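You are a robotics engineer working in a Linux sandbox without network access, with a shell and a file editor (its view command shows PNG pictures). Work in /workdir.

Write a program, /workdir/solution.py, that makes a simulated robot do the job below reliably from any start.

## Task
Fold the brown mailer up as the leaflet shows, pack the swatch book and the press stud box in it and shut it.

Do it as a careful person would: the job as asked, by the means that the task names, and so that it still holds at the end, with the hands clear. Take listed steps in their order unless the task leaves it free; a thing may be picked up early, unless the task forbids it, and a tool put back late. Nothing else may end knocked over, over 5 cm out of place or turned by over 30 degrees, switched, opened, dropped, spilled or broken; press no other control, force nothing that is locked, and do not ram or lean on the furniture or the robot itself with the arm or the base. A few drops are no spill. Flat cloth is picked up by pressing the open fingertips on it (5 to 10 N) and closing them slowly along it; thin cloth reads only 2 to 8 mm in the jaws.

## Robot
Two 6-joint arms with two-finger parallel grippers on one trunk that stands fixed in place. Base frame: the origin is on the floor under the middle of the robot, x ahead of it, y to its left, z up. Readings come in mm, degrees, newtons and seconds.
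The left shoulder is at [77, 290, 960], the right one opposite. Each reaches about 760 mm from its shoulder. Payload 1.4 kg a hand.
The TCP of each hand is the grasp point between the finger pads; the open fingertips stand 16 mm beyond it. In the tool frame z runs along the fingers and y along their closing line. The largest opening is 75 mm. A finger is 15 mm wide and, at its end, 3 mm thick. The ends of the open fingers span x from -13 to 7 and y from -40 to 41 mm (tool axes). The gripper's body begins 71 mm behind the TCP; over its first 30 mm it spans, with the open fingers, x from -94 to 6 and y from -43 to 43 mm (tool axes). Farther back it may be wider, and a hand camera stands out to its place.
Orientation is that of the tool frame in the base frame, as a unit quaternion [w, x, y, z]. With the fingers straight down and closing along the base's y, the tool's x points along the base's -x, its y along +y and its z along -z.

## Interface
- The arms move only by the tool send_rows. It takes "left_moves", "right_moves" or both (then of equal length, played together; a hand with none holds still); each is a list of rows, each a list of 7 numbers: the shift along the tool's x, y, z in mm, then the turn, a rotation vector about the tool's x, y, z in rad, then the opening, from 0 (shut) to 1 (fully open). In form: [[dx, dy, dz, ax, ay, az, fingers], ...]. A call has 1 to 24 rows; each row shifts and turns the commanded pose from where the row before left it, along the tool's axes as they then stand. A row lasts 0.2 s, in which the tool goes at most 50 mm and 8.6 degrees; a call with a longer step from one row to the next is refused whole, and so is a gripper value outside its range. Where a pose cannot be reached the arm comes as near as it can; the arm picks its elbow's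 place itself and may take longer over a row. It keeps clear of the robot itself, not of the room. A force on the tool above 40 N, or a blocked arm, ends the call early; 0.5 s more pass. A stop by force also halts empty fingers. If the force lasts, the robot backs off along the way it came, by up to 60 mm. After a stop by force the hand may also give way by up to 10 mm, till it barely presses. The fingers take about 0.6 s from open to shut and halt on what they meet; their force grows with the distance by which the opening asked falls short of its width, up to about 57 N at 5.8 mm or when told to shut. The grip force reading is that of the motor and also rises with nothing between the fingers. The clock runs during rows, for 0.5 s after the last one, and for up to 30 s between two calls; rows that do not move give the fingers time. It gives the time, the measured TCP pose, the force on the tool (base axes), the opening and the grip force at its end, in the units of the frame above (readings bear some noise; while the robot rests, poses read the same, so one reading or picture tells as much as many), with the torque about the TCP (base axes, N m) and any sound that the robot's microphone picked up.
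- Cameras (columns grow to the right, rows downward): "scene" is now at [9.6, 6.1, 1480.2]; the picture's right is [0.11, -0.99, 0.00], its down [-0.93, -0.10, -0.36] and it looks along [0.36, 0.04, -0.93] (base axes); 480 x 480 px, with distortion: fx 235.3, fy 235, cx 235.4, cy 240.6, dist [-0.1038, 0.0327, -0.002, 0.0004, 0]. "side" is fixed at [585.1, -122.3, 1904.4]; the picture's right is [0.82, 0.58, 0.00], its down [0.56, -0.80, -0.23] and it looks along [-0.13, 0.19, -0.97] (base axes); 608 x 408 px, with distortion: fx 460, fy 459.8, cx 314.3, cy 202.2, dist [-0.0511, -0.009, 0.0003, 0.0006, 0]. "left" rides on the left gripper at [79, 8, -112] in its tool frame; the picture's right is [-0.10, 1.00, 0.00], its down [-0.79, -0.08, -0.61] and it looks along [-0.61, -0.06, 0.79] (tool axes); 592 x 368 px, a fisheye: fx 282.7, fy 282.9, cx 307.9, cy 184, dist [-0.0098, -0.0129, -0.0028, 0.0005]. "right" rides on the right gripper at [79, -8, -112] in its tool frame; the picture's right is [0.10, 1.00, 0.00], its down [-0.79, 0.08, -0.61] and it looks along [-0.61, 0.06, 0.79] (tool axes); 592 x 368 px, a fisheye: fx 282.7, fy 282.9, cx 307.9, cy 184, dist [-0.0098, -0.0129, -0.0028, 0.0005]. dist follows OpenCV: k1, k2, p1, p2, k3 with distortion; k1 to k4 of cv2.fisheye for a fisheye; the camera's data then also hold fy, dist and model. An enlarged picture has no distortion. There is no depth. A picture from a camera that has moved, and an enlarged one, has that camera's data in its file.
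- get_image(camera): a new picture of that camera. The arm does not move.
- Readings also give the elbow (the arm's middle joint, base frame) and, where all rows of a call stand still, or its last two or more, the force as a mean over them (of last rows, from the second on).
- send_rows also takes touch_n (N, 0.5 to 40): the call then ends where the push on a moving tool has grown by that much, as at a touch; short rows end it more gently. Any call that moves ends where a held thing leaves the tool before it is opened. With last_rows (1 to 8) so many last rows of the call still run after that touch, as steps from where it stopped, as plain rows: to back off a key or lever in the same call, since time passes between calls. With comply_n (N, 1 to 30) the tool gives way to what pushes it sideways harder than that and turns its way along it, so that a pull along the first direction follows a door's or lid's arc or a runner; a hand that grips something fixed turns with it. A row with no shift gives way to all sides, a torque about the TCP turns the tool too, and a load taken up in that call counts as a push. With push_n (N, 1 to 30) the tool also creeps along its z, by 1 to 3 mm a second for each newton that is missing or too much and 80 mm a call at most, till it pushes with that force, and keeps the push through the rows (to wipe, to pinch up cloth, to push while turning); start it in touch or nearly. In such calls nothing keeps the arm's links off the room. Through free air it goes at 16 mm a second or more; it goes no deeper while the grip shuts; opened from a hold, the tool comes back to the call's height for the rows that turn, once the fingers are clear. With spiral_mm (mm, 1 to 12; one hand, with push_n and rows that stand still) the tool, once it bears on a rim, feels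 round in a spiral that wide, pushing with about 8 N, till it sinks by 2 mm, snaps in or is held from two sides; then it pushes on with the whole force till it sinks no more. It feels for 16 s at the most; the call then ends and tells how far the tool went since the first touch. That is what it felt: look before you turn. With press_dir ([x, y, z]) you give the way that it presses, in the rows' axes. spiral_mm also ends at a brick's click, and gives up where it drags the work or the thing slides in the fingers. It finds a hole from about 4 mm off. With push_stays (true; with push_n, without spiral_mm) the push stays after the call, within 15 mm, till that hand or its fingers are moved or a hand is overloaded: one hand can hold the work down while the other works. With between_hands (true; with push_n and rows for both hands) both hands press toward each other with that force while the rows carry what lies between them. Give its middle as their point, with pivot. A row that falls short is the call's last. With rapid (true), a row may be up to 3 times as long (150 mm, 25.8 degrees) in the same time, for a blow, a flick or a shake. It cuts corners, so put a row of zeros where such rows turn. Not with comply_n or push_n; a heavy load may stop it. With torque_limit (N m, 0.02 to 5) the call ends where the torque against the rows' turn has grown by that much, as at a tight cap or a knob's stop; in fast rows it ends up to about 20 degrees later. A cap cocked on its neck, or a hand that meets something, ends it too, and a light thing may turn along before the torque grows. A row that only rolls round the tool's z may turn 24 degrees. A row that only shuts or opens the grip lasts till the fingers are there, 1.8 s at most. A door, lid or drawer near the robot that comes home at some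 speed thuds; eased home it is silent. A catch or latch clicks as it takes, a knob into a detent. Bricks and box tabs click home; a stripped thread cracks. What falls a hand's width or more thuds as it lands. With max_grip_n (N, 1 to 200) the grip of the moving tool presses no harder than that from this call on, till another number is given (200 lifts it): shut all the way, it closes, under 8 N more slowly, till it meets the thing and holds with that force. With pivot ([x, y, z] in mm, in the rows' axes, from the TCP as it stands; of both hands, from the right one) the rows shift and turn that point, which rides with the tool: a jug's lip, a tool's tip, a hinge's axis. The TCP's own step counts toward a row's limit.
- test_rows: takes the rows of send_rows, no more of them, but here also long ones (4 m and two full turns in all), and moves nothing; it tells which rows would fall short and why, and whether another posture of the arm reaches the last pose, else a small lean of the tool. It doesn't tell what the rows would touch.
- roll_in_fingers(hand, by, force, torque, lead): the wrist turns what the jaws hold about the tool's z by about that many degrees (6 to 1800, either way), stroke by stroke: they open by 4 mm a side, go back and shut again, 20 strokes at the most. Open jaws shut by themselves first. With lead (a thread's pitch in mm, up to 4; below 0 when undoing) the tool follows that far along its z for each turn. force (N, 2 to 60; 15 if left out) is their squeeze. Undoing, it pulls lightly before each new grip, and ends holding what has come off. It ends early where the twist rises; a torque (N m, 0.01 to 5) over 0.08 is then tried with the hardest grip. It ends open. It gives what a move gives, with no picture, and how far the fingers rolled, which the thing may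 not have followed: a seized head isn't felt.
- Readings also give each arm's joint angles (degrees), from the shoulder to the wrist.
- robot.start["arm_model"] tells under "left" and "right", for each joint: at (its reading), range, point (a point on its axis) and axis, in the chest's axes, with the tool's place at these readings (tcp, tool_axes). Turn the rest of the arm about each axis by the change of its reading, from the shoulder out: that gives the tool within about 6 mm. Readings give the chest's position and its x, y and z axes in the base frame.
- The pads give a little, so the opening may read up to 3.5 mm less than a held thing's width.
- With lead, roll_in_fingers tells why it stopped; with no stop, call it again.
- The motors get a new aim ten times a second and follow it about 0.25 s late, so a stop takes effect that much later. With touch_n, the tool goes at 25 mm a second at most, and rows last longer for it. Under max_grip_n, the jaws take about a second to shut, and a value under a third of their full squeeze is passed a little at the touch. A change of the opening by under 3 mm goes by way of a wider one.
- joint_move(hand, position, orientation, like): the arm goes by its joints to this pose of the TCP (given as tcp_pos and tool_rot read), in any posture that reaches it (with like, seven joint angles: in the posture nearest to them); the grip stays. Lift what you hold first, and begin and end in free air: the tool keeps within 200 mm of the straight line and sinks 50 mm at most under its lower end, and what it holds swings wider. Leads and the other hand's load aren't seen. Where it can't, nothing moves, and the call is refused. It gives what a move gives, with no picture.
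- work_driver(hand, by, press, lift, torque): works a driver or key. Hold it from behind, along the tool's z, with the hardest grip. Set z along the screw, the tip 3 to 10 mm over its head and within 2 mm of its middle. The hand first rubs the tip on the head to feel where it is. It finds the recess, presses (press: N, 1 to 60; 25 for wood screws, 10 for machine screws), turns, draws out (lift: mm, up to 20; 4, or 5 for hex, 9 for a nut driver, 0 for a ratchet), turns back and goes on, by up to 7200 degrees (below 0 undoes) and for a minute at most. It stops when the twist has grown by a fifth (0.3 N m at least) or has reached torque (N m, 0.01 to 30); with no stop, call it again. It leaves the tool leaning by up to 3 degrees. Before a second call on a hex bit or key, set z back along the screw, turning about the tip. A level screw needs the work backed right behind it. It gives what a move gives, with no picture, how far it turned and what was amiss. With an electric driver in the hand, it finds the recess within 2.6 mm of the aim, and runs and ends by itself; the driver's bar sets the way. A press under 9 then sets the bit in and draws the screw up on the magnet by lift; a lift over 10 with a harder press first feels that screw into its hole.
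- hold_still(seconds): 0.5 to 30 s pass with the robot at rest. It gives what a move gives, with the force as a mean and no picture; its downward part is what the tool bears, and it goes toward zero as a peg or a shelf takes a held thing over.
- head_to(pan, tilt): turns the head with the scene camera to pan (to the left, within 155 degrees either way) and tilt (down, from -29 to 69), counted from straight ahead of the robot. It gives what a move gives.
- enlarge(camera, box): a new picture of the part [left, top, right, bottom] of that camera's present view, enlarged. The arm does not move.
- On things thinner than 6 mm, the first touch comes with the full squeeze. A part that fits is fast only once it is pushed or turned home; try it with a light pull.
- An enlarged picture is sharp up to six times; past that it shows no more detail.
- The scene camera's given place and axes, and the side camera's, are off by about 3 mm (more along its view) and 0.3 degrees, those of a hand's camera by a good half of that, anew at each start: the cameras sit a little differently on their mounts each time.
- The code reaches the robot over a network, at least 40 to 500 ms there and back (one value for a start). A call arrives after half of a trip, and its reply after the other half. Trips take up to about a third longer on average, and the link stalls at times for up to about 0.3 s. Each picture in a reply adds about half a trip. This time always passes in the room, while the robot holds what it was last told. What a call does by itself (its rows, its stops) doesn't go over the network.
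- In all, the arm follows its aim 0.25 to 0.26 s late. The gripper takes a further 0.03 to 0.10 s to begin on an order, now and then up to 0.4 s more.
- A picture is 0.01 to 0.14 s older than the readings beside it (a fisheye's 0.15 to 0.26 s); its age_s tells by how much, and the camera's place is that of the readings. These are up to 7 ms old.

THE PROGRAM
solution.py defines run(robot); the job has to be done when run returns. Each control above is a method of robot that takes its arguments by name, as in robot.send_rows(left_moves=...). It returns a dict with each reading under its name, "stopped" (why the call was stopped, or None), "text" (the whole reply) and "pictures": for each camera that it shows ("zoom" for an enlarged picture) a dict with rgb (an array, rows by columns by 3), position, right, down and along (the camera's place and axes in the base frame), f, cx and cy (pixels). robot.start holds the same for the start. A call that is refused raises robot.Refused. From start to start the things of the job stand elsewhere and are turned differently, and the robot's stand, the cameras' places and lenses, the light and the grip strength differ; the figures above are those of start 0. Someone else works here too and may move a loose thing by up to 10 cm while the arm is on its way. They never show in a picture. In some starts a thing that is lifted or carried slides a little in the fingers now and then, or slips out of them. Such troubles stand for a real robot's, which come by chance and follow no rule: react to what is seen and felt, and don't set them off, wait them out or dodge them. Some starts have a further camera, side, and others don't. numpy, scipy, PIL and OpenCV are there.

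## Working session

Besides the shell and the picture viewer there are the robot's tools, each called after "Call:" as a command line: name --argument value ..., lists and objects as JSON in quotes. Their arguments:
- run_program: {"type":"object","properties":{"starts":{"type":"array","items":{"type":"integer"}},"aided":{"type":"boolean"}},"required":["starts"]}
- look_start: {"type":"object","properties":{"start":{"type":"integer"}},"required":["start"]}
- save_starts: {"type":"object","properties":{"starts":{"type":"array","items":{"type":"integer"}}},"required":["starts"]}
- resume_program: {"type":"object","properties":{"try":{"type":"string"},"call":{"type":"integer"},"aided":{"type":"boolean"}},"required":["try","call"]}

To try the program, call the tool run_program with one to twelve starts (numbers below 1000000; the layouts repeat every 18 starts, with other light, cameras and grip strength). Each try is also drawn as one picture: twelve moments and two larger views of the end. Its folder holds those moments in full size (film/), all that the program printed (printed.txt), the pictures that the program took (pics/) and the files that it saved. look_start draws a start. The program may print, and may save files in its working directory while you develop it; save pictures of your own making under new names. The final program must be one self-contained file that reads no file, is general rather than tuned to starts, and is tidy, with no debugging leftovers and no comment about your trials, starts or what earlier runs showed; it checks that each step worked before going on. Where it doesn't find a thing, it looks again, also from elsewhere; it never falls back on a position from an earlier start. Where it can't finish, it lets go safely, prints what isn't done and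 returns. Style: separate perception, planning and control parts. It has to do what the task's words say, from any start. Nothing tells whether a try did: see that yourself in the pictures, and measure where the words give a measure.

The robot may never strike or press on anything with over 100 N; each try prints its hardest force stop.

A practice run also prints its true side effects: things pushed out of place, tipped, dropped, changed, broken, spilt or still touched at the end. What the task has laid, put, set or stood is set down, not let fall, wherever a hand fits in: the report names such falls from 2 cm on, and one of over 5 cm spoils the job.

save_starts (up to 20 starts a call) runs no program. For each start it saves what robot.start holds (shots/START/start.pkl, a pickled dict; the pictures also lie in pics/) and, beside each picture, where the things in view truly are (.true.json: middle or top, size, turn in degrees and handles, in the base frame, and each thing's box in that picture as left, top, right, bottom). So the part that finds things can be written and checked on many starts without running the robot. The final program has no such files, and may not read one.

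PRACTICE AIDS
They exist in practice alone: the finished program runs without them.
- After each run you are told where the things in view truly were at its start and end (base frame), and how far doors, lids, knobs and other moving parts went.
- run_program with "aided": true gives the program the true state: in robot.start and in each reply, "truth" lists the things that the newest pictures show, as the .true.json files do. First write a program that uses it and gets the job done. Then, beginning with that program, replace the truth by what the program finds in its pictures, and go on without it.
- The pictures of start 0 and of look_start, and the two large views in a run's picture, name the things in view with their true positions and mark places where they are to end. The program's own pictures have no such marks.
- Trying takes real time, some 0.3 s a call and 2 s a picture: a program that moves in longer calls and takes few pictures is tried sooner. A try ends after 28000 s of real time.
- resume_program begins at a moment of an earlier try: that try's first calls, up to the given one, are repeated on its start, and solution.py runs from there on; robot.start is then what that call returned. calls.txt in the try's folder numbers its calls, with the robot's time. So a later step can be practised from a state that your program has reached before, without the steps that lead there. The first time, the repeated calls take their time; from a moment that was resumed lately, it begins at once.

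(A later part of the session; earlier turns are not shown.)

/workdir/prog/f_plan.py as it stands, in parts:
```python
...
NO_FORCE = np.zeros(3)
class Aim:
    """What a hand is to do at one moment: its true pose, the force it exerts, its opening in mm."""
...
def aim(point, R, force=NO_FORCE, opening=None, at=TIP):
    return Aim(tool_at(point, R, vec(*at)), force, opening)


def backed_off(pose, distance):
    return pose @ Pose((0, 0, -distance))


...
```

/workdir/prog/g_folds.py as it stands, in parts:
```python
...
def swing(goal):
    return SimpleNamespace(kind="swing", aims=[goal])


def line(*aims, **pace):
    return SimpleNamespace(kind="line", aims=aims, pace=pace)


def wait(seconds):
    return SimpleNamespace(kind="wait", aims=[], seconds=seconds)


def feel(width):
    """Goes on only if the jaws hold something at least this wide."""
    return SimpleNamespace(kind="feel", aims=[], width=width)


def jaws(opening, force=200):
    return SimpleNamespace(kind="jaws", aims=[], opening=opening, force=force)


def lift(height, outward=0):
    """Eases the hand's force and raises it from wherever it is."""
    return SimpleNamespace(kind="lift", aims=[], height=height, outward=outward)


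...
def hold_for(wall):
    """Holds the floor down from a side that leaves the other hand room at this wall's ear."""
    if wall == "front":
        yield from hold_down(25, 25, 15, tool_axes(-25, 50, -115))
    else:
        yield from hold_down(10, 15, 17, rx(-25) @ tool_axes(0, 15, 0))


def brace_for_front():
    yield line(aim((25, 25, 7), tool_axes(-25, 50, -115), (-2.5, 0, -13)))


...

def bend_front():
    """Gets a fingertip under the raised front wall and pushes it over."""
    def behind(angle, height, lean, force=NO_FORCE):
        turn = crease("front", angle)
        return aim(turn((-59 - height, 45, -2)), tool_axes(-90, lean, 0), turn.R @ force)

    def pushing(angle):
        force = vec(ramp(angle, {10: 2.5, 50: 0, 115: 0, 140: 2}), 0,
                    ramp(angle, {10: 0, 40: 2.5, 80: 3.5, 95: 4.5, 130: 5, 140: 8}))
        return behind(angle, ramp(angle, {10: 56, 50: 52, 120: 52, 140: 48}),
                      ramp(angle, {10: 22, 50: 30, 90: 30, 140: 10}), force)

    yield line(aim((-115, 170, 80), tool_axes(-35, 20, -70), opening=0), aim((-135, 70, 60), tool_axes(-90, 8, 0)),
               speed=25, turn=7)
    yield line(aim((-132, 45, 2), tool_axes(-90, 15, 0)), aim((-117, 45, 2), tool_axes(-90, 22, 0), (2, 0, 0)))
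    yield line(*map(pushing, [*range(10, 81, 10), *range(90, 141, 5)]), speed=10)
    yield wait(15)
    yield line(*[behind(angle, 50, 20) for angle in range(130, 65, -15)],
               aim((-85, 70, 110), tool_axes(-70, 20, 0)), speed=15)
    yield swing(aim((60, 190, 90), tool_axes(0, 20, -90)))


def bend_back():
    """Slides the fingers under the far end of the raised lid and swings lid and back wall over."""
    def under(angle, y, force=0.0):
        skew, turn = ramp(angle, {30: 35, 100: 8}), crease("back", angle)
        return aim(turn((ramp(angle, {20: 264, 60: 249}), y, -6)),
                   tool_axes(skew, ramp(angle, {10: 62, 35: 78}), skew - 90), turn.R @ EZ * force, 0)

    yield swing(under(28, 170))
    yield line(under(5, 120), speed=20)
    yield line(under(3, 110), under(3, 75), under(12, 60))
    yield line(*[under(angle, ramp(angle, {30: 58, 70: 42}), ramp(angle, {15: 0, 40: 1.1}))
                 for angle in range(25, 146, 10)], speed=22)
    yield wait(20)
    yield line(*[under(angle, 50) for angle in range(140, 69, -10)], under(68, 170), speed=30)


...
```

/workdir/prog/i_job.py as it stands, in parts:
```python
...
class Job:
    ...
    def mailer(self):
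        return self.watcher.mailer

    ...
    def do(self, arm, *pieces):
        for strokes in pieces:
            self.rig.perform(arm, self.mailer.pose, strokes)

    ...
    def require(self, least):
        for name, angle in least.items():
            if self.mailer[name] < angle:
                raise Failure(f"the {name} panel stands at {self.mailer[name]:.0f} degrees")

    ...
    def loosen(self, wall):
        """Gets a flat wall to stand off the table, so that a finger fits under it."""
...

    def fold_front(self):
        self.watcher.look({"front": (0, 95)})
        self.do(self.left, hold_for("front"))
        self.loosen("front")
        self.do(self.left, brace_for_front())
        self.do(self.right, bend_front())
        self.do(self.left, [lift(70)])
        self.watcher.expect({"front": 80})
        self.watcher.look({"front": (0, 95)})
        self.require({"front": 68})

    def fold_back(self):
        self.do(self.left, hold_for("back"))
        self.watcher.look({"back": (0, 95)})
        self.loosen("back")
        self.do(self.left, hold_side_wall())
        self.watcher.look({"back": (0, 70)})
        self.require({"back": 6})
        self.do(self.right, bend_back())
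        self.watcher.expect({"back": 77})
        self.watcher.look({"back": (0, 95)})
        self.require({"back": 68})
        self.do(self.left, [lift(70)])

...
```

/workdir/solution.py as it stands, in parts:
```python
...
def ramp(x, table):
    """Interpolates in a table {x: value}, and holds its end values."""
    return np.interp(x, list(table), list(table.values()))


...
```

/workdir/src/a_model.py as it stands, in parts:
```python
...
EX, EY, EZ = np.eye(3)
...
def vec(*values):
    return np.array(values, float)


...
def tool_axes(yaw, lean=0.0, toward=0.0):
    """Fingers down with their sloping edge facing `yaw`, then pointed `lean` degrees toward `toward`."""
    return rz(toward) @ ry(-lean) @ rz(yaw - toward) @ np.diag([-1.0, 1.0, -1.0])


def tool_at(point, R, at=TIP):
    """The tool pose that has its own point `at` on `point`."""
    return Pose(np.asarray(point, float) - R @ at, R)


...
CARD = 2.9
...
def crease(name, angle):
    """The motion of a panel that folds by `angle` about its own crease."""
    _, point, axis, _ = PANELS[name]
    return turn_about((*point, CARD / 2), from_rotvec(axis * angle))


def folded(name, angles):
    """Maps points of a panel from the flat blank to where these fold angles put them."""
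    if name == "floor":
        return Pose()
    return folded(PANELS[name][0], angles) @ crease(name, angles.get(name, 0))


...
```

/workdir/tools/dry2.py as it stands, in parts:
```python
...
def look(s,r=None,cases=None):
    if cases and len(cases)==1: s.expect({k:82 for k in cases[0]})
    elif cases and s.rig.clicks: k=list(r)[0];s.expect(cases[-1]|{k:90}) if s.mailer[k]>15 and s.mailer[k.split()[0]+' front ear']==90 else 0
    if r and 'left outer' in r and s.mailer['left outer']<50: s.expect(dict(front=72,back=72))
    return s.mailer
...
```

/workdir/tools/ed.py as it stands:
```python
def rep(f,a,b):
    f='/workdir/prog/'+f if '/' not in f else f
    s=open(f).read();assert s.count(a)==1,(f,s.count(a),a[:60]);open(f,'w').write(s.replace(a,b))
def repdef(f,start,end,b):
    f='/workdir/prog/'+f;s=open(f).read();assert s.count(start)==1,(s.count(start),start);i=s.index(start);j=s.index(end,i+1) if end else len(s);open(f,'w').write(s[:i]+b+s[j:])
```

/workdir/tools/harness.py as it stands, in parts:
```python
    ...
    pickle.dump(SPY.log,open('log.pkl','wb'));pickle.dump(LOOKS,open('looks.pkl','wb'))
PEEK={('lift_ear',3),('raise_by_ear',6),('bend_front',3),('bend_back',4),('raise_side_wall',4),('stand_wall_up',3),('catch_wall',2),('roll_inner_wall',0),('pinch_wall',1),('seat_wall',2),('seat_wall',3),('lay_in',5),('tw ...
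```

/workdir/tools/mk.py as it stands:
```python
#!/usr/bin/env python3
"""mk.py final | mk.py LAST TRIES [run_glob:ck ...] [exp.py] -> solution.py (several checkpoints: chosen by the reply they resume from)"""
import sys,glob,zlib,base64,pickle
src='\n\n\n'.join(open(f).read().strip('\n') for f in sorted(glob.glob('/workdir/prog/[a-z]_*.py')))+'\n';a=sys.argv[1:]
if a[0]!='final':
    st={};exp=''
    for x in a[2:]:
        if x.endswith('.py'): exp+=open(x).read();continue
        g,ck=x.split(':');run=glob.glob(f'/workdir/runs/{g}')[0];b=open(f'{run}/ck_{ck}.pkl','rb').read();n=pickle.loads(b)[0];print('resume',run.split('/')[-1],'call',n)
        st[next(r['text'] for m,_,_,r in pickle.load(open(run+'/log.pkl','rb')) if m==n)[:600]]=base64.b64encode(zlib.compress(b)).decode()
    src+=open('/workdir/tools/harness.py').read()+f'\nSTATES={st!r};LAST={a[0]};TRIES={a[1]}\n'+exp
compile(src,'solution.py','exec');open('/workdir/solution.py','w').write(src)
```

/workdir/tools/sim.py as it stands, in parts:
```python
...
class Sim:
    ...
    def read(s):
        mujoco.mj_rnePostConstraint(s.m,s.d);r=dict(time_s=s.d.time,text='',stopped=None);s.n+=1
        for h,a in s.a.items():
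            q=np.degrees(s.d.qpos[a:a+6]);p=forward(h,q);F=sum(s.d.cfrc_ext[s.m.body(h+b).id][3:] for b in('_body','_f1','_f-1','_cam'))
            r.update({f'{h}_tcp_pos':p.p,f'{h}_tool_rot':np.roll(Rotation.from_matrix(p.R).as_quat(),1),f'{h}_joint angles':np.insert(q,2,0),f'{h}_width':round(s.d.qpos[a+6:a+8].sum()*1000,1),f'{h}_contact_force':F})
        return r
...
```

```bash
cd /workdir
cat > /tmp/p.py <<'E'
exec(open('/workdir/tools/ed.py').read())
repdef('g_folds.py','def bend_front():','def bend_back():','''BEFORE_FRONT = aim((-128, 60, 80), tool_axes(-90, 8, 0))


def reach_front():
    yield line(aim((-115, 170, 80), tool_axes(-35, 20, -70), opening=0), BEFORE_FRONT, speed=25, turn=7)


def behind_front(angle, height=50.0, lean=20.0, force=NO_FORCE):
    turn = crease("front", angle)
    return aim(turn((-59 - height, 45, -2)), tool_axes(-90, lean, 0), turn.R @ force)


def pushing_front(angle):
    force = vec(ramp(angle, {10: 2.5, 50: 0, 120: 0, 140: 2}), 0,
                ramp(angle, {10: 0, 40: 2.5, 80: 3.5, 95: 4.5, 130: 5, 140: 8}))
    return behind_front(angle, ramp(angle, {10: 56, 50: 52, 120: 52, 140: 49}),
                        ramp(angle, {10: 22, 50: 30, 90: 30, 140: 10}), force)


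def raise_front():
    """Gets a fingertip under the loosened front wall and pushes it upright."""
    yield line(aim((-132, 45, 2), tool_axes(-90, 15, 0)), aim((-117, 45, 2), tool_axes(-90, 22, 0), (2, 0, 0)))
    yield line(*map(pushing_front, np.linspace(10, 95, 10)), speed=10, rest=5)
    yield line(*map(behind_front, (85, 65)), behind_front(45, 75), BEFORE_FRONT, speed=15)


def straighten_ear(wall_angle):
    """Bends the ear by which the front wall was lifted outward, or it would wedge on the flat side wall."""
    wall, R = crease("front", wall_angle), tool_axes(-90)
    above = aim((-55, 146, 85), R)

    def on_ear(gap, force=0.0):
        return aim(wall((-81, 146, CARD + gap)), R, wall.R @ EZ * -force)

    yield line(above, on_ear(22), speed=20)
    yield line(on_ear(6), on_ear(-2, 2), speed=6, rest=8)
    yield line(on_ear(22), above, BEFORE_FRONT, speed=20)


def overbend_front():
    yield line(behind_front(40, 75, 30), speed=20)
    yield line(*map(pushing_front, [*range(50, 81, 10), *range(90, 141, 5)]), speed=10)
    yield wait(15)
    yield line(*map(behind_front, range(130, 65, -15)), BEFORE_FRONT, speed=15)


def leave_front():
    yield line(aim((-85, 70, 110), tool_axes(-70, 20, 0)), speed=20)
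    yield swing(aim((60, 190, 90), tool_axes(0, 20, -90)))


''')
repdef('i_job.py','    def fold_front(self):','    def fold_back(self):','''    def fold_front(self):
        self.watcher.look({"front": (0, 95)})
        self.do(self.left, hold_for("front"))
        self.loosen("front")
        self.do(self.left, brace_for_front())
        self.do(self.right, reach_front())
        if self.mailer["front"] < 45:
            self.do(self.right, raise_front())
            self.watcher.look({"front": (0, 95)}, [{"front": 53}])
            self.require({"front": 42})
        for _ in range(3):
            if self.mailer["front"] < 77:
                self.do(self.right, straighten_ear(self.mailer["front"]), overbend_front())
                self.watcher.look({"front": (0, 95)}, [{"front": 80, "right front ear": 0}])
        self.require({"front": 75})
        self.do(self.right, leave_front())
        self.do(self.left, [lift(70)])

''')
rep('/workdir/tools/harness.py',"('bend_front',3)","('raise_front',1),('straighten_ear',1),('straighten_ear',2),('overbend_front',2)")
E
python3 /tmp/p.py && python3 tools/dry2.py 0 7 2>&1 | cut -c1-400; python3 tools/mk.py 2 1 059_start53:1 059_start36:1 059_start42:1 059_start63:1
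```

```text
{'l:stand_wall_up': 33, 'l:roll_inner_wall': 32, 'l:clamp_wall': 23, 'r:stand_wall_up': 33, 'r:roll_inner_wall': 32, 'l:lay_in': 28, 'r:lay_in': 24}
0 [402.   0.] [8, 8] sl:0 pr:0 ease {'r:fold_tuck': 8} gap {} slide [54] 52 745 4
{'l:stand_wall_up': 33, 'l:roll_inner_wall': 32, 'l:clamp_wall': 23, 'r:stand_wall_up': 33, 'r:roll_inner_wall': 32, 'l:lay_in': 31, 'r:lay_in': 20}
7 [406. -60.] [6, 8] sl:0 pr:0 ease {'r:fold_tuck': 8} gap {} slide [11] 11 739 4
resume 059_start53 call 91
resume 059_start36 call 90
resume 059_start42 call 76
resume 059_start63 call 86
```

Call:
resume_program --try "059_start53" --call 91 --aided true

```text
start 53: the program ran to its end; ended at 251 s after 40 calls; force stops 0; side effects: none; picture: runs/060_start53/film.png
truly, at the start (base frame, mm): brown mailer middle [436.0, -67.0, 742.0], turned -41.0 degrees; swatch book middle [352.0, 316.0, 748.0], turned -63.0 degrees; brown mailer inside top [439.0, -64.0, 743.0], turned -41.0 degrees; press stud box middle [365.0, -264.0, 749.0], turned 26.0 degrees; brown mailer left inner wall middle [284.0, 65.0, 742.0], turned to 0.0 degrees (shut 90.0, open 0.0); brown mailer left wall top middle [309.0, 43.0, 742.0], turned to 0.0 degrees (shut 90.0, open 0.0); brown mailer left back ear middle [399.0, 82.0, 741.0], turned to 0.0 degrees (shut 90.0, open 0.0); brown mailer left outer wall middle [335.0, 21.0, 742.0], turned to 0.0 degrees (shut 90.0, open 0.0); brown mailer front wall middle [378.0, -134.0, 742.0], turned to -0.0 degrees (shut 90.0, open 0.0); brown mailer left lid wing middle [466.0, 143.0, 742.0], turned to 0.0 degrees (shut 90.0, open 0.0); brown mailer left front ear middle [283.0, -51.0, 742.0], turned to -0.0 degrees (shut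 90.0, open 0.0); brown mailer back wall middle [495.0, 1.0, 741.0], turned to 0.0 degrees (shut 90.0, open 0.0); brown mailer right front ear middle [474.0, -216.0, 742.0], turned to -0.0 degrees (shut 90.0, open 0.0); brown mailer lid middle [552.0, 67.0, 742.0], turned to 0.0 degrees (shut 90.0, open 0.0); brown mailer right outer wall middle [537.0, -155.0, 742.0], turned to 0.0 degrees (shut 90.0, open 0.0); brown mailer right wall top middle [563.0, -177.0, 742.0], turned to 0.0 degrees (shut 90.0, open 0.0)
truly, at the end (base frame, mm): brown mailer middle [411.0, -10.0, 741.0], turned -82.0 degrees; swatch book middle [258.0, 349.0, 748.0], turned -90.0 degrees; brown mailer inside top [415.0, -9.0, 743.0], turned -82.0 degrees; press stud box middle [276.0, -344.0, 749.0], turned -45.0 degrees; brown mailer left inner wall middle [384.0, 190.0, 742.0], turned to 0.0 degrees (shut 90.0, open 0.0); brown mailer right front ear middle [350.0, -145.0, 764.0], turned to 7.2 degrees (shut 90.0, open 0.0); brown mailer right inner wall middle [438.0, -209.0, 742.0], turned to -0.0 degrees (shut 90.0, open 0.0); brown mailer left wall top middle [389.0, 157.0, 742.0], turned to 0.0 degrees (shut 90.0, open 0.0); brown mailer left front ear middle [315.0, 104.0, 761.0], turned to 0.0 degrees (shut 90.0, open 0.0); brown mailer right wall top middle [433.0, -176.0, 742.0], turned to 0.0 degrees (shut 90.0, open 0.0); mailer leaflet middle [618.0, 410.0, 873.0], turned -90.0 degrees; brown mailer left outer wall middle [393.0, 123.0, 742.0], turned to 0.1 degrees (shut 90.0, open 0.0); brown mailer right outer wall middle [429.0, -143.0, 742.0], turned to 0.1 degrees (shut 90.0, open 0.0)
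truly, parts that move: brown mailer left inner wall turns from 90 (shut) to 0 (open) degrees: 0 at the start, 0 to 0 on the way, 0 at the end; brown mailer left wall top turns from 90 (shut) to 0 (open) degrees: 0 at the start, 0 to 0.1 on the way, 0 at the end; brown mailer left back ear turns from 90 (shut) to 0 (open) degrees: 0 at the start, 0 to 0.3 on the way, 0.3 at the end; brown mailer left outer wall turns from 90 (shut) to 0 (open) degrees: 0 at the start, 0 to 0.1 on the way, 0.1 at the end; brown mailer front wall turns from 90 (shut) to 0 (open) degrees: -0 at the start, -0 to 84.1 on the way, 42.6 at the end; brown mailer left lid wing turns from 90 (shut) to 0 (open) degrees: 0 at the start, 0 to 0.2 on the way, 0.1 at the end; brown mailer left front ear turns from 90 (shut) to 0 (open) degrees: -0 at the start, -0 to -0 on the way, 0 at the end; brown mailer back wall turns from 90 (shut) to 0 (open) degrees: 0 at the start, 0 to 0 on the way, 0 at the end
```

Call:
resume_program --try "059_start36" --call 90 --aided true

```text
start 36: the program ran to its end; ended at 361 s after 73 calls; force stops 0; side effects: none; picture: runs/061_start36/film.png
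truly, at the start (base frame, mm): brown mailer middle [440.0, -5.0, 741.0], turned -108.0 degrees; swatch book middle [331.0, 342.0, 748.0], turned 61.0 degrees; brown mailer inside top [444.0, -6.0, 743.0], turned -108.0 degrees; press stud box middle [516.0, -269.0, 749.0], turned 105.0 degrees; brown mailer front wall middle [355.0, 22.0, 741.0], turned to 0.0 degrees (shut 90.0, open 0.0); brown mailer left front ear middle [395.0, 142.0, 741.0], turned to -0.0 degrees (shut 90.0, open 0.0); brown mailer right front ear middle [318.0, -98.0, 741.0], turned to -0.0 degrees (shut 90.0, open 0.0); brown mailer left outer wall middle [481.0, 123.0, 741.0], turned to -0.0 degrees (shut 90.0, open 0.0); brown mailer left wall top middle [492.0, 155.0, 741.0], turned to 0.0 degrees (shut 90.0, open 0.0); brown mailer left inner wall middle [502.0, 187.0, 741.0], turned to 0.0 degrees (shut 90.0, open 0.0); brown mailer right inner wall middle [379.0, -196.0, 741.0], turned to 0.0 degrees (shut 90.0, open 0.0); brown mailer right outer wall middle [400.0, -132.0, 741.0], turned to -0.0 degrees (shut 90.0, open 0.0); brown mailer right wall top middle [389.0, -165.0, 741.0], turned to 0.0 degrees (shut 90.0, open 0.0); brown mailer back wall middle [526.0, -32.0, 741.0], turned to -0.0 degrees (shut 90.0, open 0.0); brown mailer left back ear middle [563.0, 88.0, 741.0], turned to 0.0 degrees (shut 90.0, open 0.0); padded pressing board middle [624.0, -800.0, 812.0], turned 180.0 degrees
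truly, at the end (base frame, mm): brown mailer middle [402.0, -1.0, 741.0], turned -89.0 degrees; swatch book middle [332.0, 421.0, 748.0], turned 15.0 degrees; brown mailer inside top [406.0, -1.0, 743.0], turned -89.0 degrees; press stud box middle [550.0, -327.0, 749.0], turned 60.0 degrees; brown mailer left inner wall middle [399.0, 200.0, 742.0], turned to -0.0 degrees (shut 90.0, open 0.0); brown mailer right inner wall middle [404.0, -202.0, 742.0], turned to -0.0 degrees (shut 90.0, open 0.0); brown mailer right front ear middle [322.0, -128.0, 760.0], turned to 4.4 degrees (shut 90.0, open 0.0); brown mailer left front ear middle [317.0, 124.0, 758.0], turned to 0.0 degrees (shut 90.0, open 0.0); brown mailer left wall top middle [400.0, 167.0, 742.0], turned to 0.0 degrees (shut 90.0, open 0.0); brown mailer right wall top middle [404.0, -169.0, 742.0], turned to 0.0 degrees (shut 90.0, open 0.0); brown mailer left outer wall middle [400.0, 133.0, 742.0], turned to 0.0 degrees (shut 90.0, open 0.0); brown mailer right outer wall middle [403.0, -135.0, 742.0], turned to 0.1 degrees (shut 90.0, open 0.0)
truly, parts that move: brown mailer front wall turns from 90 (shut) to 0 (open) degrees: 0 at the start, 0 to 88.6 on the way, 35.1 at the end; brown mailer left front ear turns from 90 (shut) to 0 (open) degrees: -0 at the start, -0 to -0 on the way, 0 at the end; brown mailer right front ear turns from 90 (shut) to 0 (open) degrees: -0 at the start, -2.5 to 38.1 on the way, 4.4 at the end; brown mailer left outer wall turns from 90 (shut) to 0 (open) degrees: -0 at the start, -0 to 0.1 on the way, 0 at the end; brown mailer left wall top turns from 90 (shut) to 0 (open) degrees: 0 at the start, 0 to 0 on the way, 0 at the end; brown mailer left inner wall turns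 from 90 (shut) to 0 (open) degrees: 0 at the start, 0 to 0 on the way, -0 at the end; brown mailer right inner wall turns from 90 (shut) to 0 (open) degrees: 0 at the start, 0 to 0 on the way, -0 at the end; brown mailer right outer wall turns from 90 (shut) to 0 (open) degrees: -0 at the start, -0 to 0.2 on the way, 0.1 at the end
```

```bash
cd /workdir && for d in runs/060_* runs/061_*; do echo "## $d"; cat $d/out.txt; grep -E "raise_front|straighten|overbend" $d/det.txt; done
```

```text
## runs/060_start53
[92] 405,-6,5 [ 1.  3. -0.] 0.94 F=1
[121] 411,-7,8 [-0.  3. -0.] 0.92 F=41
!! FAIL 121 the front panel stands at 41 degrees
!! GAVE UP fold the front wall up the front panel stands at 41 degrees
117 r raise_front 0 line tip [-118.  -43.    2.] err [-1.  2. -0.] F [ 3.1 -1.1 -1.9] w 0.0 43.2
118 r raise_front 1 line tip [-59. -49.  53.] err [-1. -4. -0.] F [ 4.7  1.4 -0.5] w 0.0 43.1
    raise_front1 F=84 Rfe=7
120 r raise_front 2 line tip [-128.  -58.   80.] err [-0.  2.  0.] F [0.3 0.8 1.1] w 0.0 43.3
## runs/061_start36
[91] 401,-0,0 [-2.  1.  0.] 0.96 F=1
[120] 402,-0,1 [-2.  2.  0.] 0.98 F=44
[131] 401,0,1 [-2.  1. -0.] 0.97 F=33
[142] 400,0,1 [-2.  1. -0.] 0.93 F=33
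[153] 399,0,1 [-3.  1. -0.] 0.95 F=33
!! FAIL 153 the front panel stands at 33 degrees
!! GAVE UP fold the front wall up the front panel stands at 33 degrees
116 r raise_front 0 line tip [-118.  -45.    4.] err [-1. -0.  2.] F [ 1.6  1.4 -1.8] w 0.0 43.2
117 r raise_front 1 line tip [-61. -47.  55.] err [-3. -2.  2.] F [ 4.2  1.1 -0.3] w 0.0 43.5
    raise_front1 F=89 Rfe=7
119 r raise_front 2 line tip [-131.  -59.   82.] err [-3.  1.  2.] F [-0.6  0.4  1.4] w 0.0 43.3
121 r straighten_ear 0 line tip [ -62. -146.   33.] err [-3.  0. -0.] F [0.8 0.6 0.4] w 0.0 43.3
122 r straighten_ear 1 line tip [ -79. -146.   15.] err [-4. -0. -1.] F [-1.6  0.1 -1.9] w 0.0 43.2
    straighten_ear1 F=30 Rfe=-2
124 r straighten_ear 2 line tip [-131.  -60.   80.] err [-3.  0.  0.] F [1.6 0.7 0.4] w 0.0 43.6
    straighten_ear2 F=35 Rfe=4
126 r overbend_front 0 line tip [-121.  -45.   48.] err [-3.  0.  1.] F [-0.2 -0.5 -1.1] w 0.0 43.5
127 r overbend_front 1 line tip [-17. -44.  23.] err [  6.   1. -12.] F [ 1.5  1.2 -0.6] w 0.0 43.1
128 r overbend_front 2 wait tip [-17. -44.  23.] err [  7.   1. -12.] F [ 0.7  0.6 -0.2] w 0.0 43.0
    overbend_front2 F=35 Rfe=4
130 r overbend_front 3 line tip [-130.  -60.   82.] err [-2. -0.  2.] F [-0.1 -0.5  1.2] w 0.0 43.7
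132 r straighten_ear 0 line tip [ -66. -147.   34.] err [-2. -1.  0.] F [-0.2  0.8 -1. ] w 0.0 43.7
133 r straighten_ear 1 line tip [ -80. -145.   14.] err [-3.  1.  1.] F [-1.4  0.  -2.7] w 0.0 43.3
    straighten_ear1 F=25 Rfe=-2
135 r straighten_ear 2 line tip [-130.  -60.   81.] err [-2.  0.  1.] F [0.7 1.2 0.5] w 0.0 44.2
    straighten_ear2 F=35 Rfe=4
137 r overbend_front 0 line tip [-120.  -45.   48.] err [-2.  0.  1.] F [-0.  -0.4 -0.6] w 0.0 43.8
138 r overbend_front 1 line tip [-17. -44.  24.] err [  7.   1. -12.] F [1.  0.9 0. ] w 0.0 43.6
139 r overbend_front 2 wait tip [-17. -44.  24.] err [  7.   1. -12.] F [ 0.7  0.7 -0.3] w 0.0 42.9
    overbend_front2 F=35 Rfe=4
141 r overbend_front 3 line tip [-130.  -61.   82.] err [-2. -1.  2.] F [ 0.8 -0.7  1. ] w 0.0 43.4
143 r straighten_ear 0 line tip [ -66. -147.   34.] err [-2. -1.  0.] F [-0.1 -0.3 -0.3] w 0.0 43.6
144 r straighten_ear 1 line tip [ -80. -146.   14.] err [-2. -0.  1.] F [-1.5  0.3 -2.7] w 0.0 43.3
    straighten_ear1 F=26 Rfe=-2
146 r straighten_ear 2 line tip [-131.  -63.   79.] err [-3. -3. -1.] F [ 1.4  2.4 -0.3] w 0.0 42.9
    straighten_ear2 F=35 Rfe=4
148 r overbend_front 0 line tip [-120.  -46.   47.] err [-2. -1.  0.] F [-0.9  0.1 -0.9] w 0.0 43.4
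149 r overbend_front 1 line tip [-17. -45.  23.] err [  6.   0. -12.] F [ 1.4  1.6 -0.4] w 0.0 43.6
150 r overbend_front 2 wait tip [-17. -45.  23.] err [  7.   0. -13.] F [ 0.8  0.6 -0.2] w 0.0 43.2
    overbend_front2 F=35 Rfe=4
152 r overbend_front 3 line tip [-131.  -61.   81.] err [-3. -1.  1.] F [0.9 1.1 0.9] w 0.0 43.6
```

```bash
cd /workdir && cat > /tmp/p.py <<'E'
exec(open('/workdir/tools/ed.py').read())
repdef('g_folds.py','def straighten_ear(wall_angle):','def leave_front():','''def straighten_ear(wall_angle):
    """Twists the ear by which the front wall was lifted outward, or it would wedge on the flat side wall."""
    grip = tool_at((-96, 134, CARD / 2), tool_axes(-90, 90, 0))

    def holding(wall, ear, back=0.0, opening=None):
        panel = folded("left front ear", {"front": wall, "left front ear": ear})
        return Aim(panel @ backed_off(grip, back), opening=opening)

    yield line(holding(wall_angle, 5, 50, 26), speed=20)
    yield line(holding(wall_angle, 5), speed=8)
    yield jaws(0)
    yield feel(1)
    yield line(*[holding(wall_angle + (78 - wall_angle) * u, 5 - 17 * u * u) for u in np.linspace(0.2, 1, 5)], rest=4)
    yield line(*[holding(wall_angle + (78 - wall_angle) * u, -2) for u in (0.7, 0.35, 0)], turn=7)
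    yield jaws(20)
    yield line(holding(wall_angle, 0, 50), Aim(BEFORE_FRONT.pose, opening=0), speed=20)


def overbend_front(wall_angle):
    yield line(behind_front(wall_angle - 14, 80, 30), speed=20)
    yield line(*map(pushing_front, [*np.arange(wall_angle - 14, 85, 10), *range(90, 141, 5)]), speed=10)
    yield wait(15)
    yield line(*map(behind_front, range(130, 65, -15)), BEFORE_FRONT, speed=15)


''')
rep('g_folds.py',"yield line(*map(behind_front, (85, 65)), behind_front(45, 75), BEFORE_FRONT, speed=15)","yield line(*map(behind_front, (80, 60, 40)), behind_front(35, 80), BEFORE_FRONT, speed=15)")
rep('g_folds.py',"(-2.5, 0, -13)","(-3, 0, -16)")
rep('i_job.py','[{"front": 53}]','[{"front": 44}]')
rep('i_job.py','self.require({"front": 42})','self.require({"front": 34})')
rep('i_job.py','if self.mailer["front"] < 45:','if self.mailer["front"] < 38:')
rep('i_job.py','overbend_front())','overbend_front(self.mailer["front"]))')
rep('/workdir/tools/harness.py',"('straighten_ear',1),('straighten_ear',2)","('straighten_ear',4),('straighten_ear',7)")
E
python3 /tmp/p.py && python3 tools/dry2.py 0 7 9 2>&1 | grep -v "^{" | cut -c1-400; python3 tools/mk.py 2 1 059_start53:1 059_start36:1 059_start42:1 059_start63:1
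```

```text
0 [402.   0.] [8, 8] sl:0 pr:0 ease {'r:fold_tuck': 8} gap {} slide [54] 52 745 5
7 [406. -60.] [6, 8] sl:0 pr:0 ease {'r:fold_tuck': 8} gap {} slide [11] 11 739 4
9 [398.  -6.] [7, 7] sl:0 pr:0 ease {'r:fold_tuck': 7} gap {'l:hold_for': 3} slide [22] 22 737 5
resume 059_start53 call 91
resume 059_start36 call 90
resume 059_start42 call 76
resume 059_start63 call 86
```

Call:
resume_program --try "059_start53" --call 91 --aided true

```text
start 53: the program ran to its end; ended at 279 s after 48 calls; force stops 0; side effects: none; picture: runs/062_start53/film.png
truly, at the start (base frame, mm): brown mailer middle [436.0, -67.0, 742.0], turned -41.0 degrees; swatch book middle [352.0, 316.0, 748.0], turned -63.0 degrees; brown mailer inside top [439.0, -64.0, 743.0], turned -41.0 degrees; press stud box middle [365.0, -264.0, 749.0], turned 26.0 degrees; brown mailer left inner wall middle [284.0, 65.0, 742.0], turned to 0.0 degrees (shut 90.0, open 0.0); brown mailer left wall top middle [309.0, 43.0, 742.0], turned to 0.0 degrees (shut 90.0, open 0.0); brown mailer left back ear middle [399.0, 82.0, 741.0], turned to 0.0 degrees (shut 90.0, open 0.0); brown mailer left outer wall middle [335.0, 21.0, 742.0], turned to 0.0 degrees (shut 90.0, open 0.0); brown mailer front wall middle [378.0, -134.0, 742.0], turned to -0.0 degrees (shut 90.0, open 0.0); brown mailer left lid wing middle [466.0, 143.0, 742.0], turned to 0.0 degrees (shut 90.0, open 0.0); brown mailer left front ear middle [283.0, -51.0, 742.0], turned to -0.0 degrees (shut 90.0, open 0.0); brown mailer back wall middle [495.0, 1.0, 741.0], turned to 0.0 degrees (shut 90.0, open 0.0); brown mailer right front ear middle [474.0, -216.0, 742.0], turned to -0.0 degrees (shut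 90.0, open 0.0); brown mailer lid middle [552.0, 67.0, 742.0], turned to 0.0 degrees (shut 90.0, open 0.0); brown mailer right outer wall middle [537.0, -155.0, 742.0], turned to 0.0 degrees (shut 90.0, open 0.0); brown mailer right wall top middle [563.0, -177.0, 742.0], turned to 0.0 degrees (shut 90.0, open 0.0)
truly, at the end (base frame, mm): brown mailer middle [403.0, -8.0, 741.0], turned -85.0 degrees; swatch book middle [258.0, 349.0, 748.0], turned -90.0 degrees; brown mailer inside top [407.0, -8.0, 743.0], turned -85.0 degrees; press stud box middle [276.0, -344.0, 749.0], turned -45.0 degrees; brown mailer back wall middle [492.0, 0.0, 742.0], turned to 0.0 degrees (shut 90.0, open 0.0); brown mailer front wall middle [341.0, -14.0, 772.0], turned to 84.4 degrees (shut 90.0, open 0.0); brown mailer right inner wall middle [421.0, -209.0, 742.0], turned to -0.0 degrees (shut 90.0, open 0.0); brown mailer right wall top middle [418.0, -176.0, 742.0], turned to 0.0 degrees (shut 90.0, open 0.0); brown mailer right back ear middle [502.0, -126.0, 742.0], turned to 0.1 degrees (shut 90.0, open 0.0); brown mailer right outer wall middle [415.0, -142.0, 742.0], turned to 0.0 degrees (shut 90.0, open 0.0); brown mailer left outer wall middle [391.0, 125.0, 742.0], turned to 0.0 degrees (shut 90.0, open 0.0); brown mailer left back ear middle [479.0, 125.0, 742.0], turned to 0.1 degrees (shut 90.0, open 0.0); brown mailer left front ear middle [329.0, 112.0, 770.0], turned to -1.6 degrees (shut 90.0, open 0.0); brown mailer right front ear middle [352.0, -140.0, 770.0], turned to -2.2 degrees (shut 90.0, open 0.0); brown mailer left wall top middle [388.0, 159.0, 742.0], turned to 0.0 degrees (shut 90.0, open 0.0); brown mailer lid middle [580.0, 7.0, 742.0], turned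 to -0.0 degrees (shut 90.0, open 0.0)
truly, parts that move: brown mailer left inner wall turns from 90 (shut) to 0 (open) degrees: 0 at the start, 0 to 0 on the way, 0 at the end; brown mailer left wall top turns from 90 (shut) to 0 (open) degrees: 0 at the start, 0 to 0.1 on the way, 0 at the end; brown mailer left back ear turns from 90 (shut) to 0 (open) degrees: 0 at the start, 0 to 0.1 on the way, 0.1 at the end; brown mailer left outer wall turns from 90 (shut) to 0 (open) degrees: 0 at the start, 0 to 0.2 on the way, 0 at the end; brown mailer front wall turns from 90 (shut) to 0 (open) degrees: -0 at the start, -0 to 141.8 on the way, 84.4 at the end; brown mailer left lid wing turns from 90 (shut) to 0 (open) degrees: 0 at the start, 0 to 0.1 on the way, 0.1 at the end; brown mailer left front ear turns from 90 (shut) to 0 (open) degrees: -0 at the start, -14.4 to -0 on the way, -1.6 at the end; brown mailer back wall turns from 90 (shut) to 0 (open) degrees: 0 at the start, 0 to 0 on the way, 0 at the end
```

```bash
cd /workdir && for d in runs/062_*; do echo "## $d"; cat $d/out.txt; grep -E "brace|raise_front|straighten|overbend" $d/det.txt; done
```

```text
## runs/062_start53
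[92] 405,-6,5 [ 1.  3. -0.] 0.94 F=1
[121] 405,-6,5 [-0.  2. -0.] 0.94 F=46
[136] 403,-7,5 [-0.  1.  0.] 0.95 F=84
== CK 2 fold the front wall up call 139 t 279.3
115 l brace_for_front 0 line tip [28. 23.  8.] err [ 3. -2.  1.] F [ -3.5   1.9 -16.6] w 0.0 43.4
117 r raise_front 0 line tip [-117.  -44.    1.] err [-0.  1. -1.] F [ 3.  -0.1 -2.3] w 0.0 43.1
118 r raise_front 1 line tip [-58. -45.  52.] err [-0.  0. -1.] F [4.6 0.7 0.4] w 0.0 43.3
    raise_front1 F=94 Rfe=7
120 r raise_front 2 line tip [-129.  -60.   81.] err [-1.  0.  1.] F [0.6 0.1 1.6] w 0.0 43.4
122 r straighten_ear 0 line tip [-117. -134.   65.] err [ 0.  0. -1.] F [-0.5  0.2 -1.7] w 25.8 0.0
123 r straighten_ear 1 line tip [ -83. -135.   30.] err [-0. -1. -0.] F [ 1.3  0.6 -1.5] w 25.8 0.1
124 r straighten_ear 2 jaws tip [ -81. -134.   30.] err [ 2.  0. -0.] F [ 0.8  0.7 -1.9] w 2.3 56.4
124 r straighten_ear 3 feel tip [ -81. -134.   30.] err [ 2.  0. -0.] F [ 0.8  0.7 -1.9] w 2.3 56.4
125 r straighten_ear 4 line tip [ -74. -135.   37.] err [-1. -2.  1.] F [ 1.9  1.4 -1.6] w 2.3 56.5
    straighten_ear4 F=77 Rfe=-12
127 r straighten_ear 5 line tip [ -84. -135.   28.] err [ 1. -1.  1.] F [ 0.5 -0.4 -0.7] w 2.3 56.8
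128 r straighten_ear 6 jaws tip [ -86. -136.   25.] err [-0. -2. -2.] F [ 0.2  0.4 -0.8] w 20.1 0.1
129 r straighten_ear 7 line tip [-131.  -63.   78.] err [-3. -3. -2.] F [ 2.   1.8 -0.1] w 0.0 42.9
    straighten_ear7 F=46 Rfe=-2
131 r overbend_front 0 line tip [-128.  -47.   39.] err [ 1. -2. -2.] F [-0.1  0.5 -0.2] w 0.0 42.6
132 r overbend_front 1 line tip [-21. -44.  38.] err [3. 1. 2.] F [ 4.4  0.1 -6.6] w 0.0 42.1
133 r overbend_front 2 wait tip [-19. -44.  37.] err [4. 1. 1.] F [ 3.6  0.6 -6.5] w 0.0 42.5
    overbend_front2 F=142 Lfe=-14 Rfe=-16
135 r overbend_front 3 line tip [-126.  -59.   81.] err [2. 1. 1.] F [1.  1.  0.2] w 0.0 42.7
```

```bash
cd /workdir && cp -r prog bak/prog_062; show(){ d=runs/059_start$1; echo "## $1"; awk -v a=$2 -v b=$3 '{n=$1; if($1=="!!"||$1=="#")n=($1=="#"?$2:$3); gsub(/[\[\]]/,"",n); if(n+0>=a && n+0<=b) print}' $d/out.txt | cut -c1-170; awk -v a=$2 -v b=$3 '$1+0>=a && $1+0<=b' $d/det.txt | cut -c1-130; }; show 44 48 66; cat tools/lg.py; python3 tools/lg.py 059_start44 54 61 right
```

```text
## 44
[48] loc press [ 379. -165.  120.] [ 6.  1. -1.]
[50] loc swatc [362. 508. 151.] [5. 3. 0.]
[52] hand press [ 381. -164.  121.] [ 8.  2. -0.]
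  # 59 stopped in row 1 (right hand): the force on the tool passed its limit at 40 N (the readings are from after the
!! FAIL 59 a move was stopped in row 1 (right hand): the force on the tool passed its limit at 40 N (the readings are from after the stop); the commanded pose is now the 
55 r  0 jaws tip [-0.  0. 16.] err [-0.  0. -0.] F [0.3 0.  1.1] w 51.7 27.5
55 r  1 feel tip [-0.  0. 16.] err [-0.  0. -0.] F [0.3 0.  1.1] w 51.7 27.5
56 r  2 lift tip [ -0.   0. -29.] err [-0.  0.  0.] F [ 1.  -0.5 -2.3] w 51.7 27.7
56 r  3 feel tip [ -0.   0. -29.] err [-0.  0.  0.] F [ 1.  -0.5 -2.3] w 51.7 27.7
57 r  0 feel tip [  0.   2. -30.] err [ 0.  2. -1.] F [-0.  -1.  -1.6] w 51.7 27.2
import sys,pickle,glob
run=glob.glob('/workdir/runs/'+sys.argv[1])[0];a,b=map(int,sys.argv[2:4]);h=sys.argv[4] if len(sys.argv)>4 else 'left'
for n,name,k,r in pickle.load(open(run+'/log.pkl','rb')):
    if a<=n<=b and f'{h}_width' in r:
        rows=k.get(h+'_moves') or []
        print(n,name,r['time_s'],len(rows),[round(x[6]*75) for x in rows[:1]+rows[-1:]],{x:y for x,y in k.items() if x in('max_grip_n',)},'w',r[h+'_width'],'g',r[h+'_grip_force'],'F',r[h+'_contact_force'],r.get('stopped'),r.get('heard'))
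54 send_rows 98.6 6 [75, 75] {} w 75.0 g 0.0 F [0.2, 0.7, 0.2] None None
55 send_rows 101.0 2 [0, 0] {'max_grip_n': 30} w 51.7 g 27.5 F [-0.2, 0.3, 1.8] None None
56 send_rows 102.7 5 [0, 0] {} w 51.7 g 27.7 F [0.9, -0.6, -2.3] None None
57 send_rows 105.1 8 [0, 0] {} w 51.7 g 27.2 F [1.0, 0.0, -1.6] None None
58 send_rows 107.7 9 [0, 0] {} w 51.7 g 27.4 F [-1.0, -1.3, 5.6] None None
59 send_rows 108.9 2 [75, 75] {'max_grip_n': 200} w 74.6 g 0.0 F [-1.2, -1.0, 2.5] stopped in row 1 (right hand): the force on the tool passed its limit at 40 N (the readings are from after the stop); the commanded pose is now the measured one None
60 send_rows 109.9 0 [] {} w 70.7 g 0.0 F [-0.7, 0.3, 0.4] None None
61 send_rows 111.0 0 [] {'max_grip_n': 200} w 70.7 g 0.0 F [-0.2, 1.3, 0.5] None None
```

```bash
cd /workdir && cat > tools/show.sh <<'E'
#!/bin/bash
d=/workdir/runs/$1; echo "## $1"; awk -v a=$2 -v b=$3 '{n=$1; if($1=="!!"||$1=="#")n=($1=="#"?$2:$3); gsub(/[\[\]]/,"",n); if(n+0>=a && n+0<=b) print}' $d/out.txt | cut -c1-170; [ -z "$4" ] && awk -v a=$2 -v b=$3 '{if($1+0>0)n=$1+0} n>=a && n<=b' $d/det.txt | cut -c1-130
E
chmod +x tools/show.sh; tools/show.sh 059_start38 355 385 x;  python3 tools/lg.py 059_start38 358 368 right | cut -c1-220; tools/show.sh 059_start51 286 310 x; python3 tools/lg.py 059_start51 291 297 left | cut -c1-220; tools/show.sh 059_start39 58 112 x; python3 tools/lg.py 059_start39 63 69 right | cut -c1-220; python3 tools/lg.py 059_start39 90 96 right | cut -c1-220
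```

```text
## 059_start38
[355] hand swatc [388. 503. 119.] [-3.  6.  0.]
  # 362 heard: thud stopped in row 23 (left hand): the held thing left the tool; the commanded pose is now the measured one
!! FAIL 365 the left hand is empty
[378] 403,7,2 [-2.  4.  0.] 0.89
[379] holds False (array([ -1., 241.,   8.]), -75.0, 0)
[381] loc swatc [390. 251. 105.] [-4.  4.  0.]
[383] hand swatc [391. 251. 106.] [-3.  4.  1.]
358 send_rows 783.7 0 [] {'max_grip_n': 30} w 0.0 g 44.6 F [0.4, 0.8, 0.7] None None
359 send_rows 785.5 0 [] {} w 0.0 g 44.7 F [0.9, -0.2, -0.9] None None
360 send_rows 787.5 0 [] {} w 0.0 g 44.6 F [0.3, -0.3, 0.9] None None
361 send_rows 793.0 0 [] {} w 0.0 g 44.4 F [0.5, 0.5, 0.0] None None
362 send_rows 799.3 0 [] {} w 0.0 g 44.7 F [0.0, -0.5, 0.6] stopped in row 23 (left hand): the held thing left the tool; the commanded pose is now the measured one thud
363 send_rows 800.5 2 [0, 0] {} w 0.0 g 45.1 F [0.6, -0.2, 0.7] None None
364 joint_move 801.5 0 [] {} w 0.0 g 44.5 F [0.4, 0.3, -0.2] None None
365 send_rows 802.7 0 [] {} w 0.0 g 44.3 F [0.3, 0.1, 0.4] None None
366 send_rows 803.8 1 [0, 0] {} w 0.0 g 44.5 F [0.5, 0.5, -0.5] None None
367 send_rows 805.0 2 [0, 0] {'max_grip_n': 200} w 0.0 g 44.8 F [-0.4, 0.0, 0.2] None None
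368 send_rows 807.0 6 [0, 0] {} w 0.0 g 43.7 F [0.7, -0.6, 0.9] None None
## 059_start51
[288] 412,-2,4 [ 5.  5. -0.] 0.89
[289] holds False (array([  7., 494.,   8.]), -84.0, 0)
[291] loc swatc [392. 496.  96.] [5. 5. 0.]
[293] hand swatc [392. 497.  96.] [ 5.  6. -0.]
!! FAIL 296 the left hand is empty
[308] 412,-2,4 [ 5.  5. -0.] 0.92
[309] holds False (array([-81., 498.,   8.]), -93.0, 0)
292 send_rows 656.1 17 [75, 75] {} w 74.8 g 0.0 F [-0.5, -0.8, -0.7] None None
294 send_rows 658.1 5 [75, 75] {} w 74.8 g 0.0 F [0.4, -0.1, 1.1] None None
295 send_rows 660.0 6 [75, 75] {} w 74.8 g 0.0 F [-1.1, 0.2, 1.0] None None
296 send_rows 663.7 2 [0, 0] {'max_grip_n': 30} w 0.0 g 44.1 F [-0.1, -0.6, 1.0] None None
297 send_rows 664.6 0 [] {} w 0.0 g 44.3 F [-0.3, 0.5, 0.5] None None
## 059_start39
[61] loc press [ 457. -357.  144.] [1. 2. 0.]
[63] loc swatc [267. 361.  91.] [-1.  4.  1.]
[65] hand press [ 458. -356.  144.] [2. 3. 0.]
!! FAIL 68 the right hand is empty
[79] 408,2,-15 [-0.  4.  1.] 0.95
[81] loc swatc [267. 361.  91.] [-1.  4.  1.]
[83] loc press [ 387. -303.  144.] [ 1.  3. -0.]
[85] loc swatc [267. 361.  91.] [-1.  4.  1.]
[87] hand press [ 389. -303.  144.] [ 3.  3. -0.]
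  # 92 stopped in row 2 (right hand): the held thing left the tool; the commanded pose is now the measured one
!! FAIL 95 the right hand is empty
[107] 408,2,-15 [-0.  4.  1.] 0.95
[109] loc swatc [268. 361.  91.] [-0.  4.  1.]
[111] loc press [ 389. -303.  144.] [1. 2. 1.]
64 send_rows 126.5 12 [75, 75] {} w 75.2 g 0.0 F [-1.0, 0.5, -0.1] None None
66 send_rows 128.9 5 [75, 75] {} w 75.2 g 0.0 F [0.7, 0.0, 0.6] None None
67 send_rows 131.0 6 [75, 75] {} w 75.2 g 0.0 F [0.6, 0.1, 0.8] None None
68 send_rows 135.2 2 [0, 0] {'max_grip_n': 30} w 0.0 g 8.6 F [-1.6, 1.1, 1.0] None None
69 send_rows 136.3 0 [] {} w 0.0 g 8.9 F [-0.9, -0.4, 0.9] None None
90 send_rows 166.4 2 [0, 0] {'max_grip_n': 30} w 51.6 g 27.3 F [0.1, 0.0, 0.0] None None
91 send_rows 168.3 5 [0, 0] {} w 46.4 g 0.0 F [-0.2, -0.3, -1.7] None None
92 send_rows 169.4 12 [0, 0] {} w 20.4 g 0.2 F [-1.3, 0.3, 0.4] stopped in row 2 (right hand): the held thing left the tool; the commanded pose is now the measured one None
93 send_rows 170.7 0 [] {} w 0.0 g 39.0 F [-0.7, 0.3, 0.2] None None
94 joint_move 171.8 0 [] {} w 0.0 g 38.7 F [-0.7, 0.2, 0.7] None None
95 send_rows 175.2 13 [0, 0] {} w 0.0 g 38.4 F [0.5, -0.2, 0.7] None None
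96 send_rows 176.3 0 [] {} w 0.0 g 38.8 F [-0.3, 0.2, 0.2] None None
```

```bash
cd /workdir && tools/show.sh 059_start44 318 350 x; python3 tools/lg.py 059_start44 330 343 right | cut -c1-160; tools/show.sh 059_start48 46 70 x; tools/show.sh 059_start63 372 395 x; tools/show.sh 059_start63 176 262 x;  tools/show.sh 059_start63 180 200 | grep sweep
```

```text
## 059_start44
[321] holds True (array([-4., -5., 11.]), -89.0, 0)
[323] 405,6,0 [6. 1. 0.] 0.92
[324] holds False (array([-175., -241.,    9.]), -91.0, 0)
[326] loc press [ 238. -235.   89.] [6. 1. 0.]
[328] hand press [ 240. -235.   89.] [8. 1. 0.]
[343] holds False (array([-5., -0., 29.]), -90.0, 0)
!! FAIL 343 the press stud box is not in the mailer
330 send_rows 737.9 6 [75, 75] {} w 75.0 g 0.0 F [-0.5, -0.5, 0.4] None None
331 send_rows 740.0 2 [0, 0] {'max_grip_n': 30} w 51.7 g 26.6 F [-0.3, -0.1, 2.1] None None
332 send_rows 741.8 5 [0, 0] {} w 51.7 g 26.2 F [-0.3, -0.2, -1.3] None None
333 send_rows 743.8 6 [0, 0] {} w 51.7 g 26.6 F [0.3, 0.1, -0.4] None None
334 send_rows 745.8 6 [0, 0] {} w 51.7 g 25.5 F [-1.7, -0.7, -1.3] None None
335 send_rows 748.6 10 [0, 0] {} w 51.7 g 26.1 F [-0.7, -0.6, -0.2] None None
336 send_rows 750.6 6 [0, 0] {} w 51.7 g 26.4 F [-0.7, -0.6, 0.1] None None
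337 send_rows 752.6 6 [0, 0] {} w 51.7 g 25.9 F [-1.1, -0.9, 3.0] None None
339 send_rows 754.4 2 [64, 64] {'max_grip_n': 200} w 63.7 g 0.0 F [-0.4, -0.2, 0.2] None None
340 send_rows 756.4 6 [64, 64] {} w 63.7 g 0.1 F [-0.7, -0.1, -0.3] None None
341 send_rows 759.8 13 [64, 64] {} w 63.7 g 0.0 F [1.2, 0.2, 0.5] None None
342 send_rows 764.6 20 [0, 0] {} w 0.0 g 38.1 F [1.0, -0.1, 0.8] None None
## 059_start48
[46] 460,-34,-45 [-0. -4. -0.] 0.95
[48] loc swatc [293. 209. 153.] [ 2. -4. -0.]
[50] loc press [ 392. -281.  176.] [ 0. -5.  0.]
[52] hand swatc [294. 210. 153.] [ 3. -3. -0.]
!! FAIL 54 the fingers did not get round the swatch book
[65] 460,-34,-45 [-0. -4. -0.] 0.95
[67] loc swatc [318. 132. 155.] [ 1. -3. -0.]
[69] loc press [ 392. -281.  176.] [ 0. -5.  0.]
## 059_start63
[373] 407,-5,8 [-5.  4. -0.] 0.89
[374] holds False (array([ -4., 414.,   8.]), 180.0, 0)
[376] loc swatc [344. 410. 180.] [-4.  5. -0.]
[378] hand swatc [346. 411. 180.] [-2.  6. -0.]
!! FAIL 380 the fingers did not get round the swatch book
[392] 407,-5,8 [-5.  4. -0.] 0.89
[393] holds False (array([-66., 381.,   8.]), 180.0, 0)
[395] loc swatc [287. 369. 179.] [-4.  5. -1.]
## 059_start63
[178] 404,-7,7 [-6.  3. -1.] 0.95 F=73 B=71 Rfe=77 Rbe=73
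[186] 404,-6,7 [-6.  4. -1.] 0.93 F=74 B=71 Lfe=-1 Lbe=-4
[195] 404,-6,8 [-6.  4. -0.] 0.87 F=74 B=72 Lfe=-2(78) Lbe=78
[200] 404,-6,8 [-6.  4. -0.] 0.88 F=74 B=72 Lfe=-2(82) Lbe=78
!! FAIL 200 the left front ear panel stands at -2 degrees
[216] 404,-6,7 [-6.  4. -1.] 0.90 F=74 B=71 Lfe=-2(82) Rfe=77 Rbe=74
[224] 404,-6,8 [-6.  4. -0.] 0.88 F=74 B=71 Lfe=-2(82) Lbe=78
[229] 404,-6,8 [-6.  4. -0.] 0.87 F=74 B=71 Lfe=-1(84) Lbe=78
[234] 404,-6,8 [-6.  4. -0.] 0.87 F=74 B=71 Lfe=-2(86) Lbe=78
!! FAIL 234 the left front ear panel stands at -2 degrees
[250] 404,-6,7 [-6.  4. -1.] 0.90 F=74 B=72 Lfe=-2(86) Rfe=77 Rbe=74
[258] 404,-6,7 [-6.  4. -1.] 0.87 F=74 B=71 Lfe=-2(86) Lbe=78
187 l sweep_ear 0 swing tip [ 91. 185.  69.] err [-1. -0. -1.] F [ 1.7  0.5 -0.1] w 0.0 45.7
188 l sweep_ear 1 line tip [ 93. 142.  20.] err [ 1.  1. -2.] F [ 0.4 -0.3 -1.2] w 0.0 46.4
189 l sweep_ear 2 line tip [45. 72. 34.] err [ 5.  1. -1.] F [ 0.9 -1.  -0.8] w 0.0 45.8
190 l sweep_ear 3 line tip [ 45. 174.  33.] err [ 0. -1. -2.] F [ 0.9  0.4 -0.1] w 0.0 46.1
191 l sweep_ear 0 swing tip [-89. 184.  71.] err [ 3. -1.  1.] F [-0.7  0.5  1. ] w 0.0 45.5
192 l sweep_ear 1 line tip [-90. 140.  20.] err [ 2. -1. -2.] F [ 0.7 -0.3 -0.3] w 0.0 45.8
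193 l sweep_ear 2 line tip [-38.  72.  32.] err [ 0.  0. -2.] F [-0.6 -0.5 -0.6] w 0.0 46.4
194 l sweep_ear 3 line tip [-44. 172.  35.] err [ 1. -3. -0.] F [-1.5  0.3  0.6] w 0.0 46.1
196 l sweep_ear 0 swing tip [-89. 184.  70.] err [ 3. -1. -0.] F [-0.9  0.8 -0.2] w 0.0 46.0
197 l sweep_ear 1 line tip [-90. 141.  20.] err [ 2.  0. -2.] F [ 0.   0.  -0.7] w 0.0 45.5
198 l sweep_ear 2 line tip [-38.  71.  32.] err [ 0.  0. -2.] F [-0.5 -0.4 -0.7] w 0.0 46.5
199 l sweep_ear 3 line tip [-42. 174.  35.] err [ 3. -1.  0.] F [-0.6 -0.2  1. ] w 0.0 45.7
```

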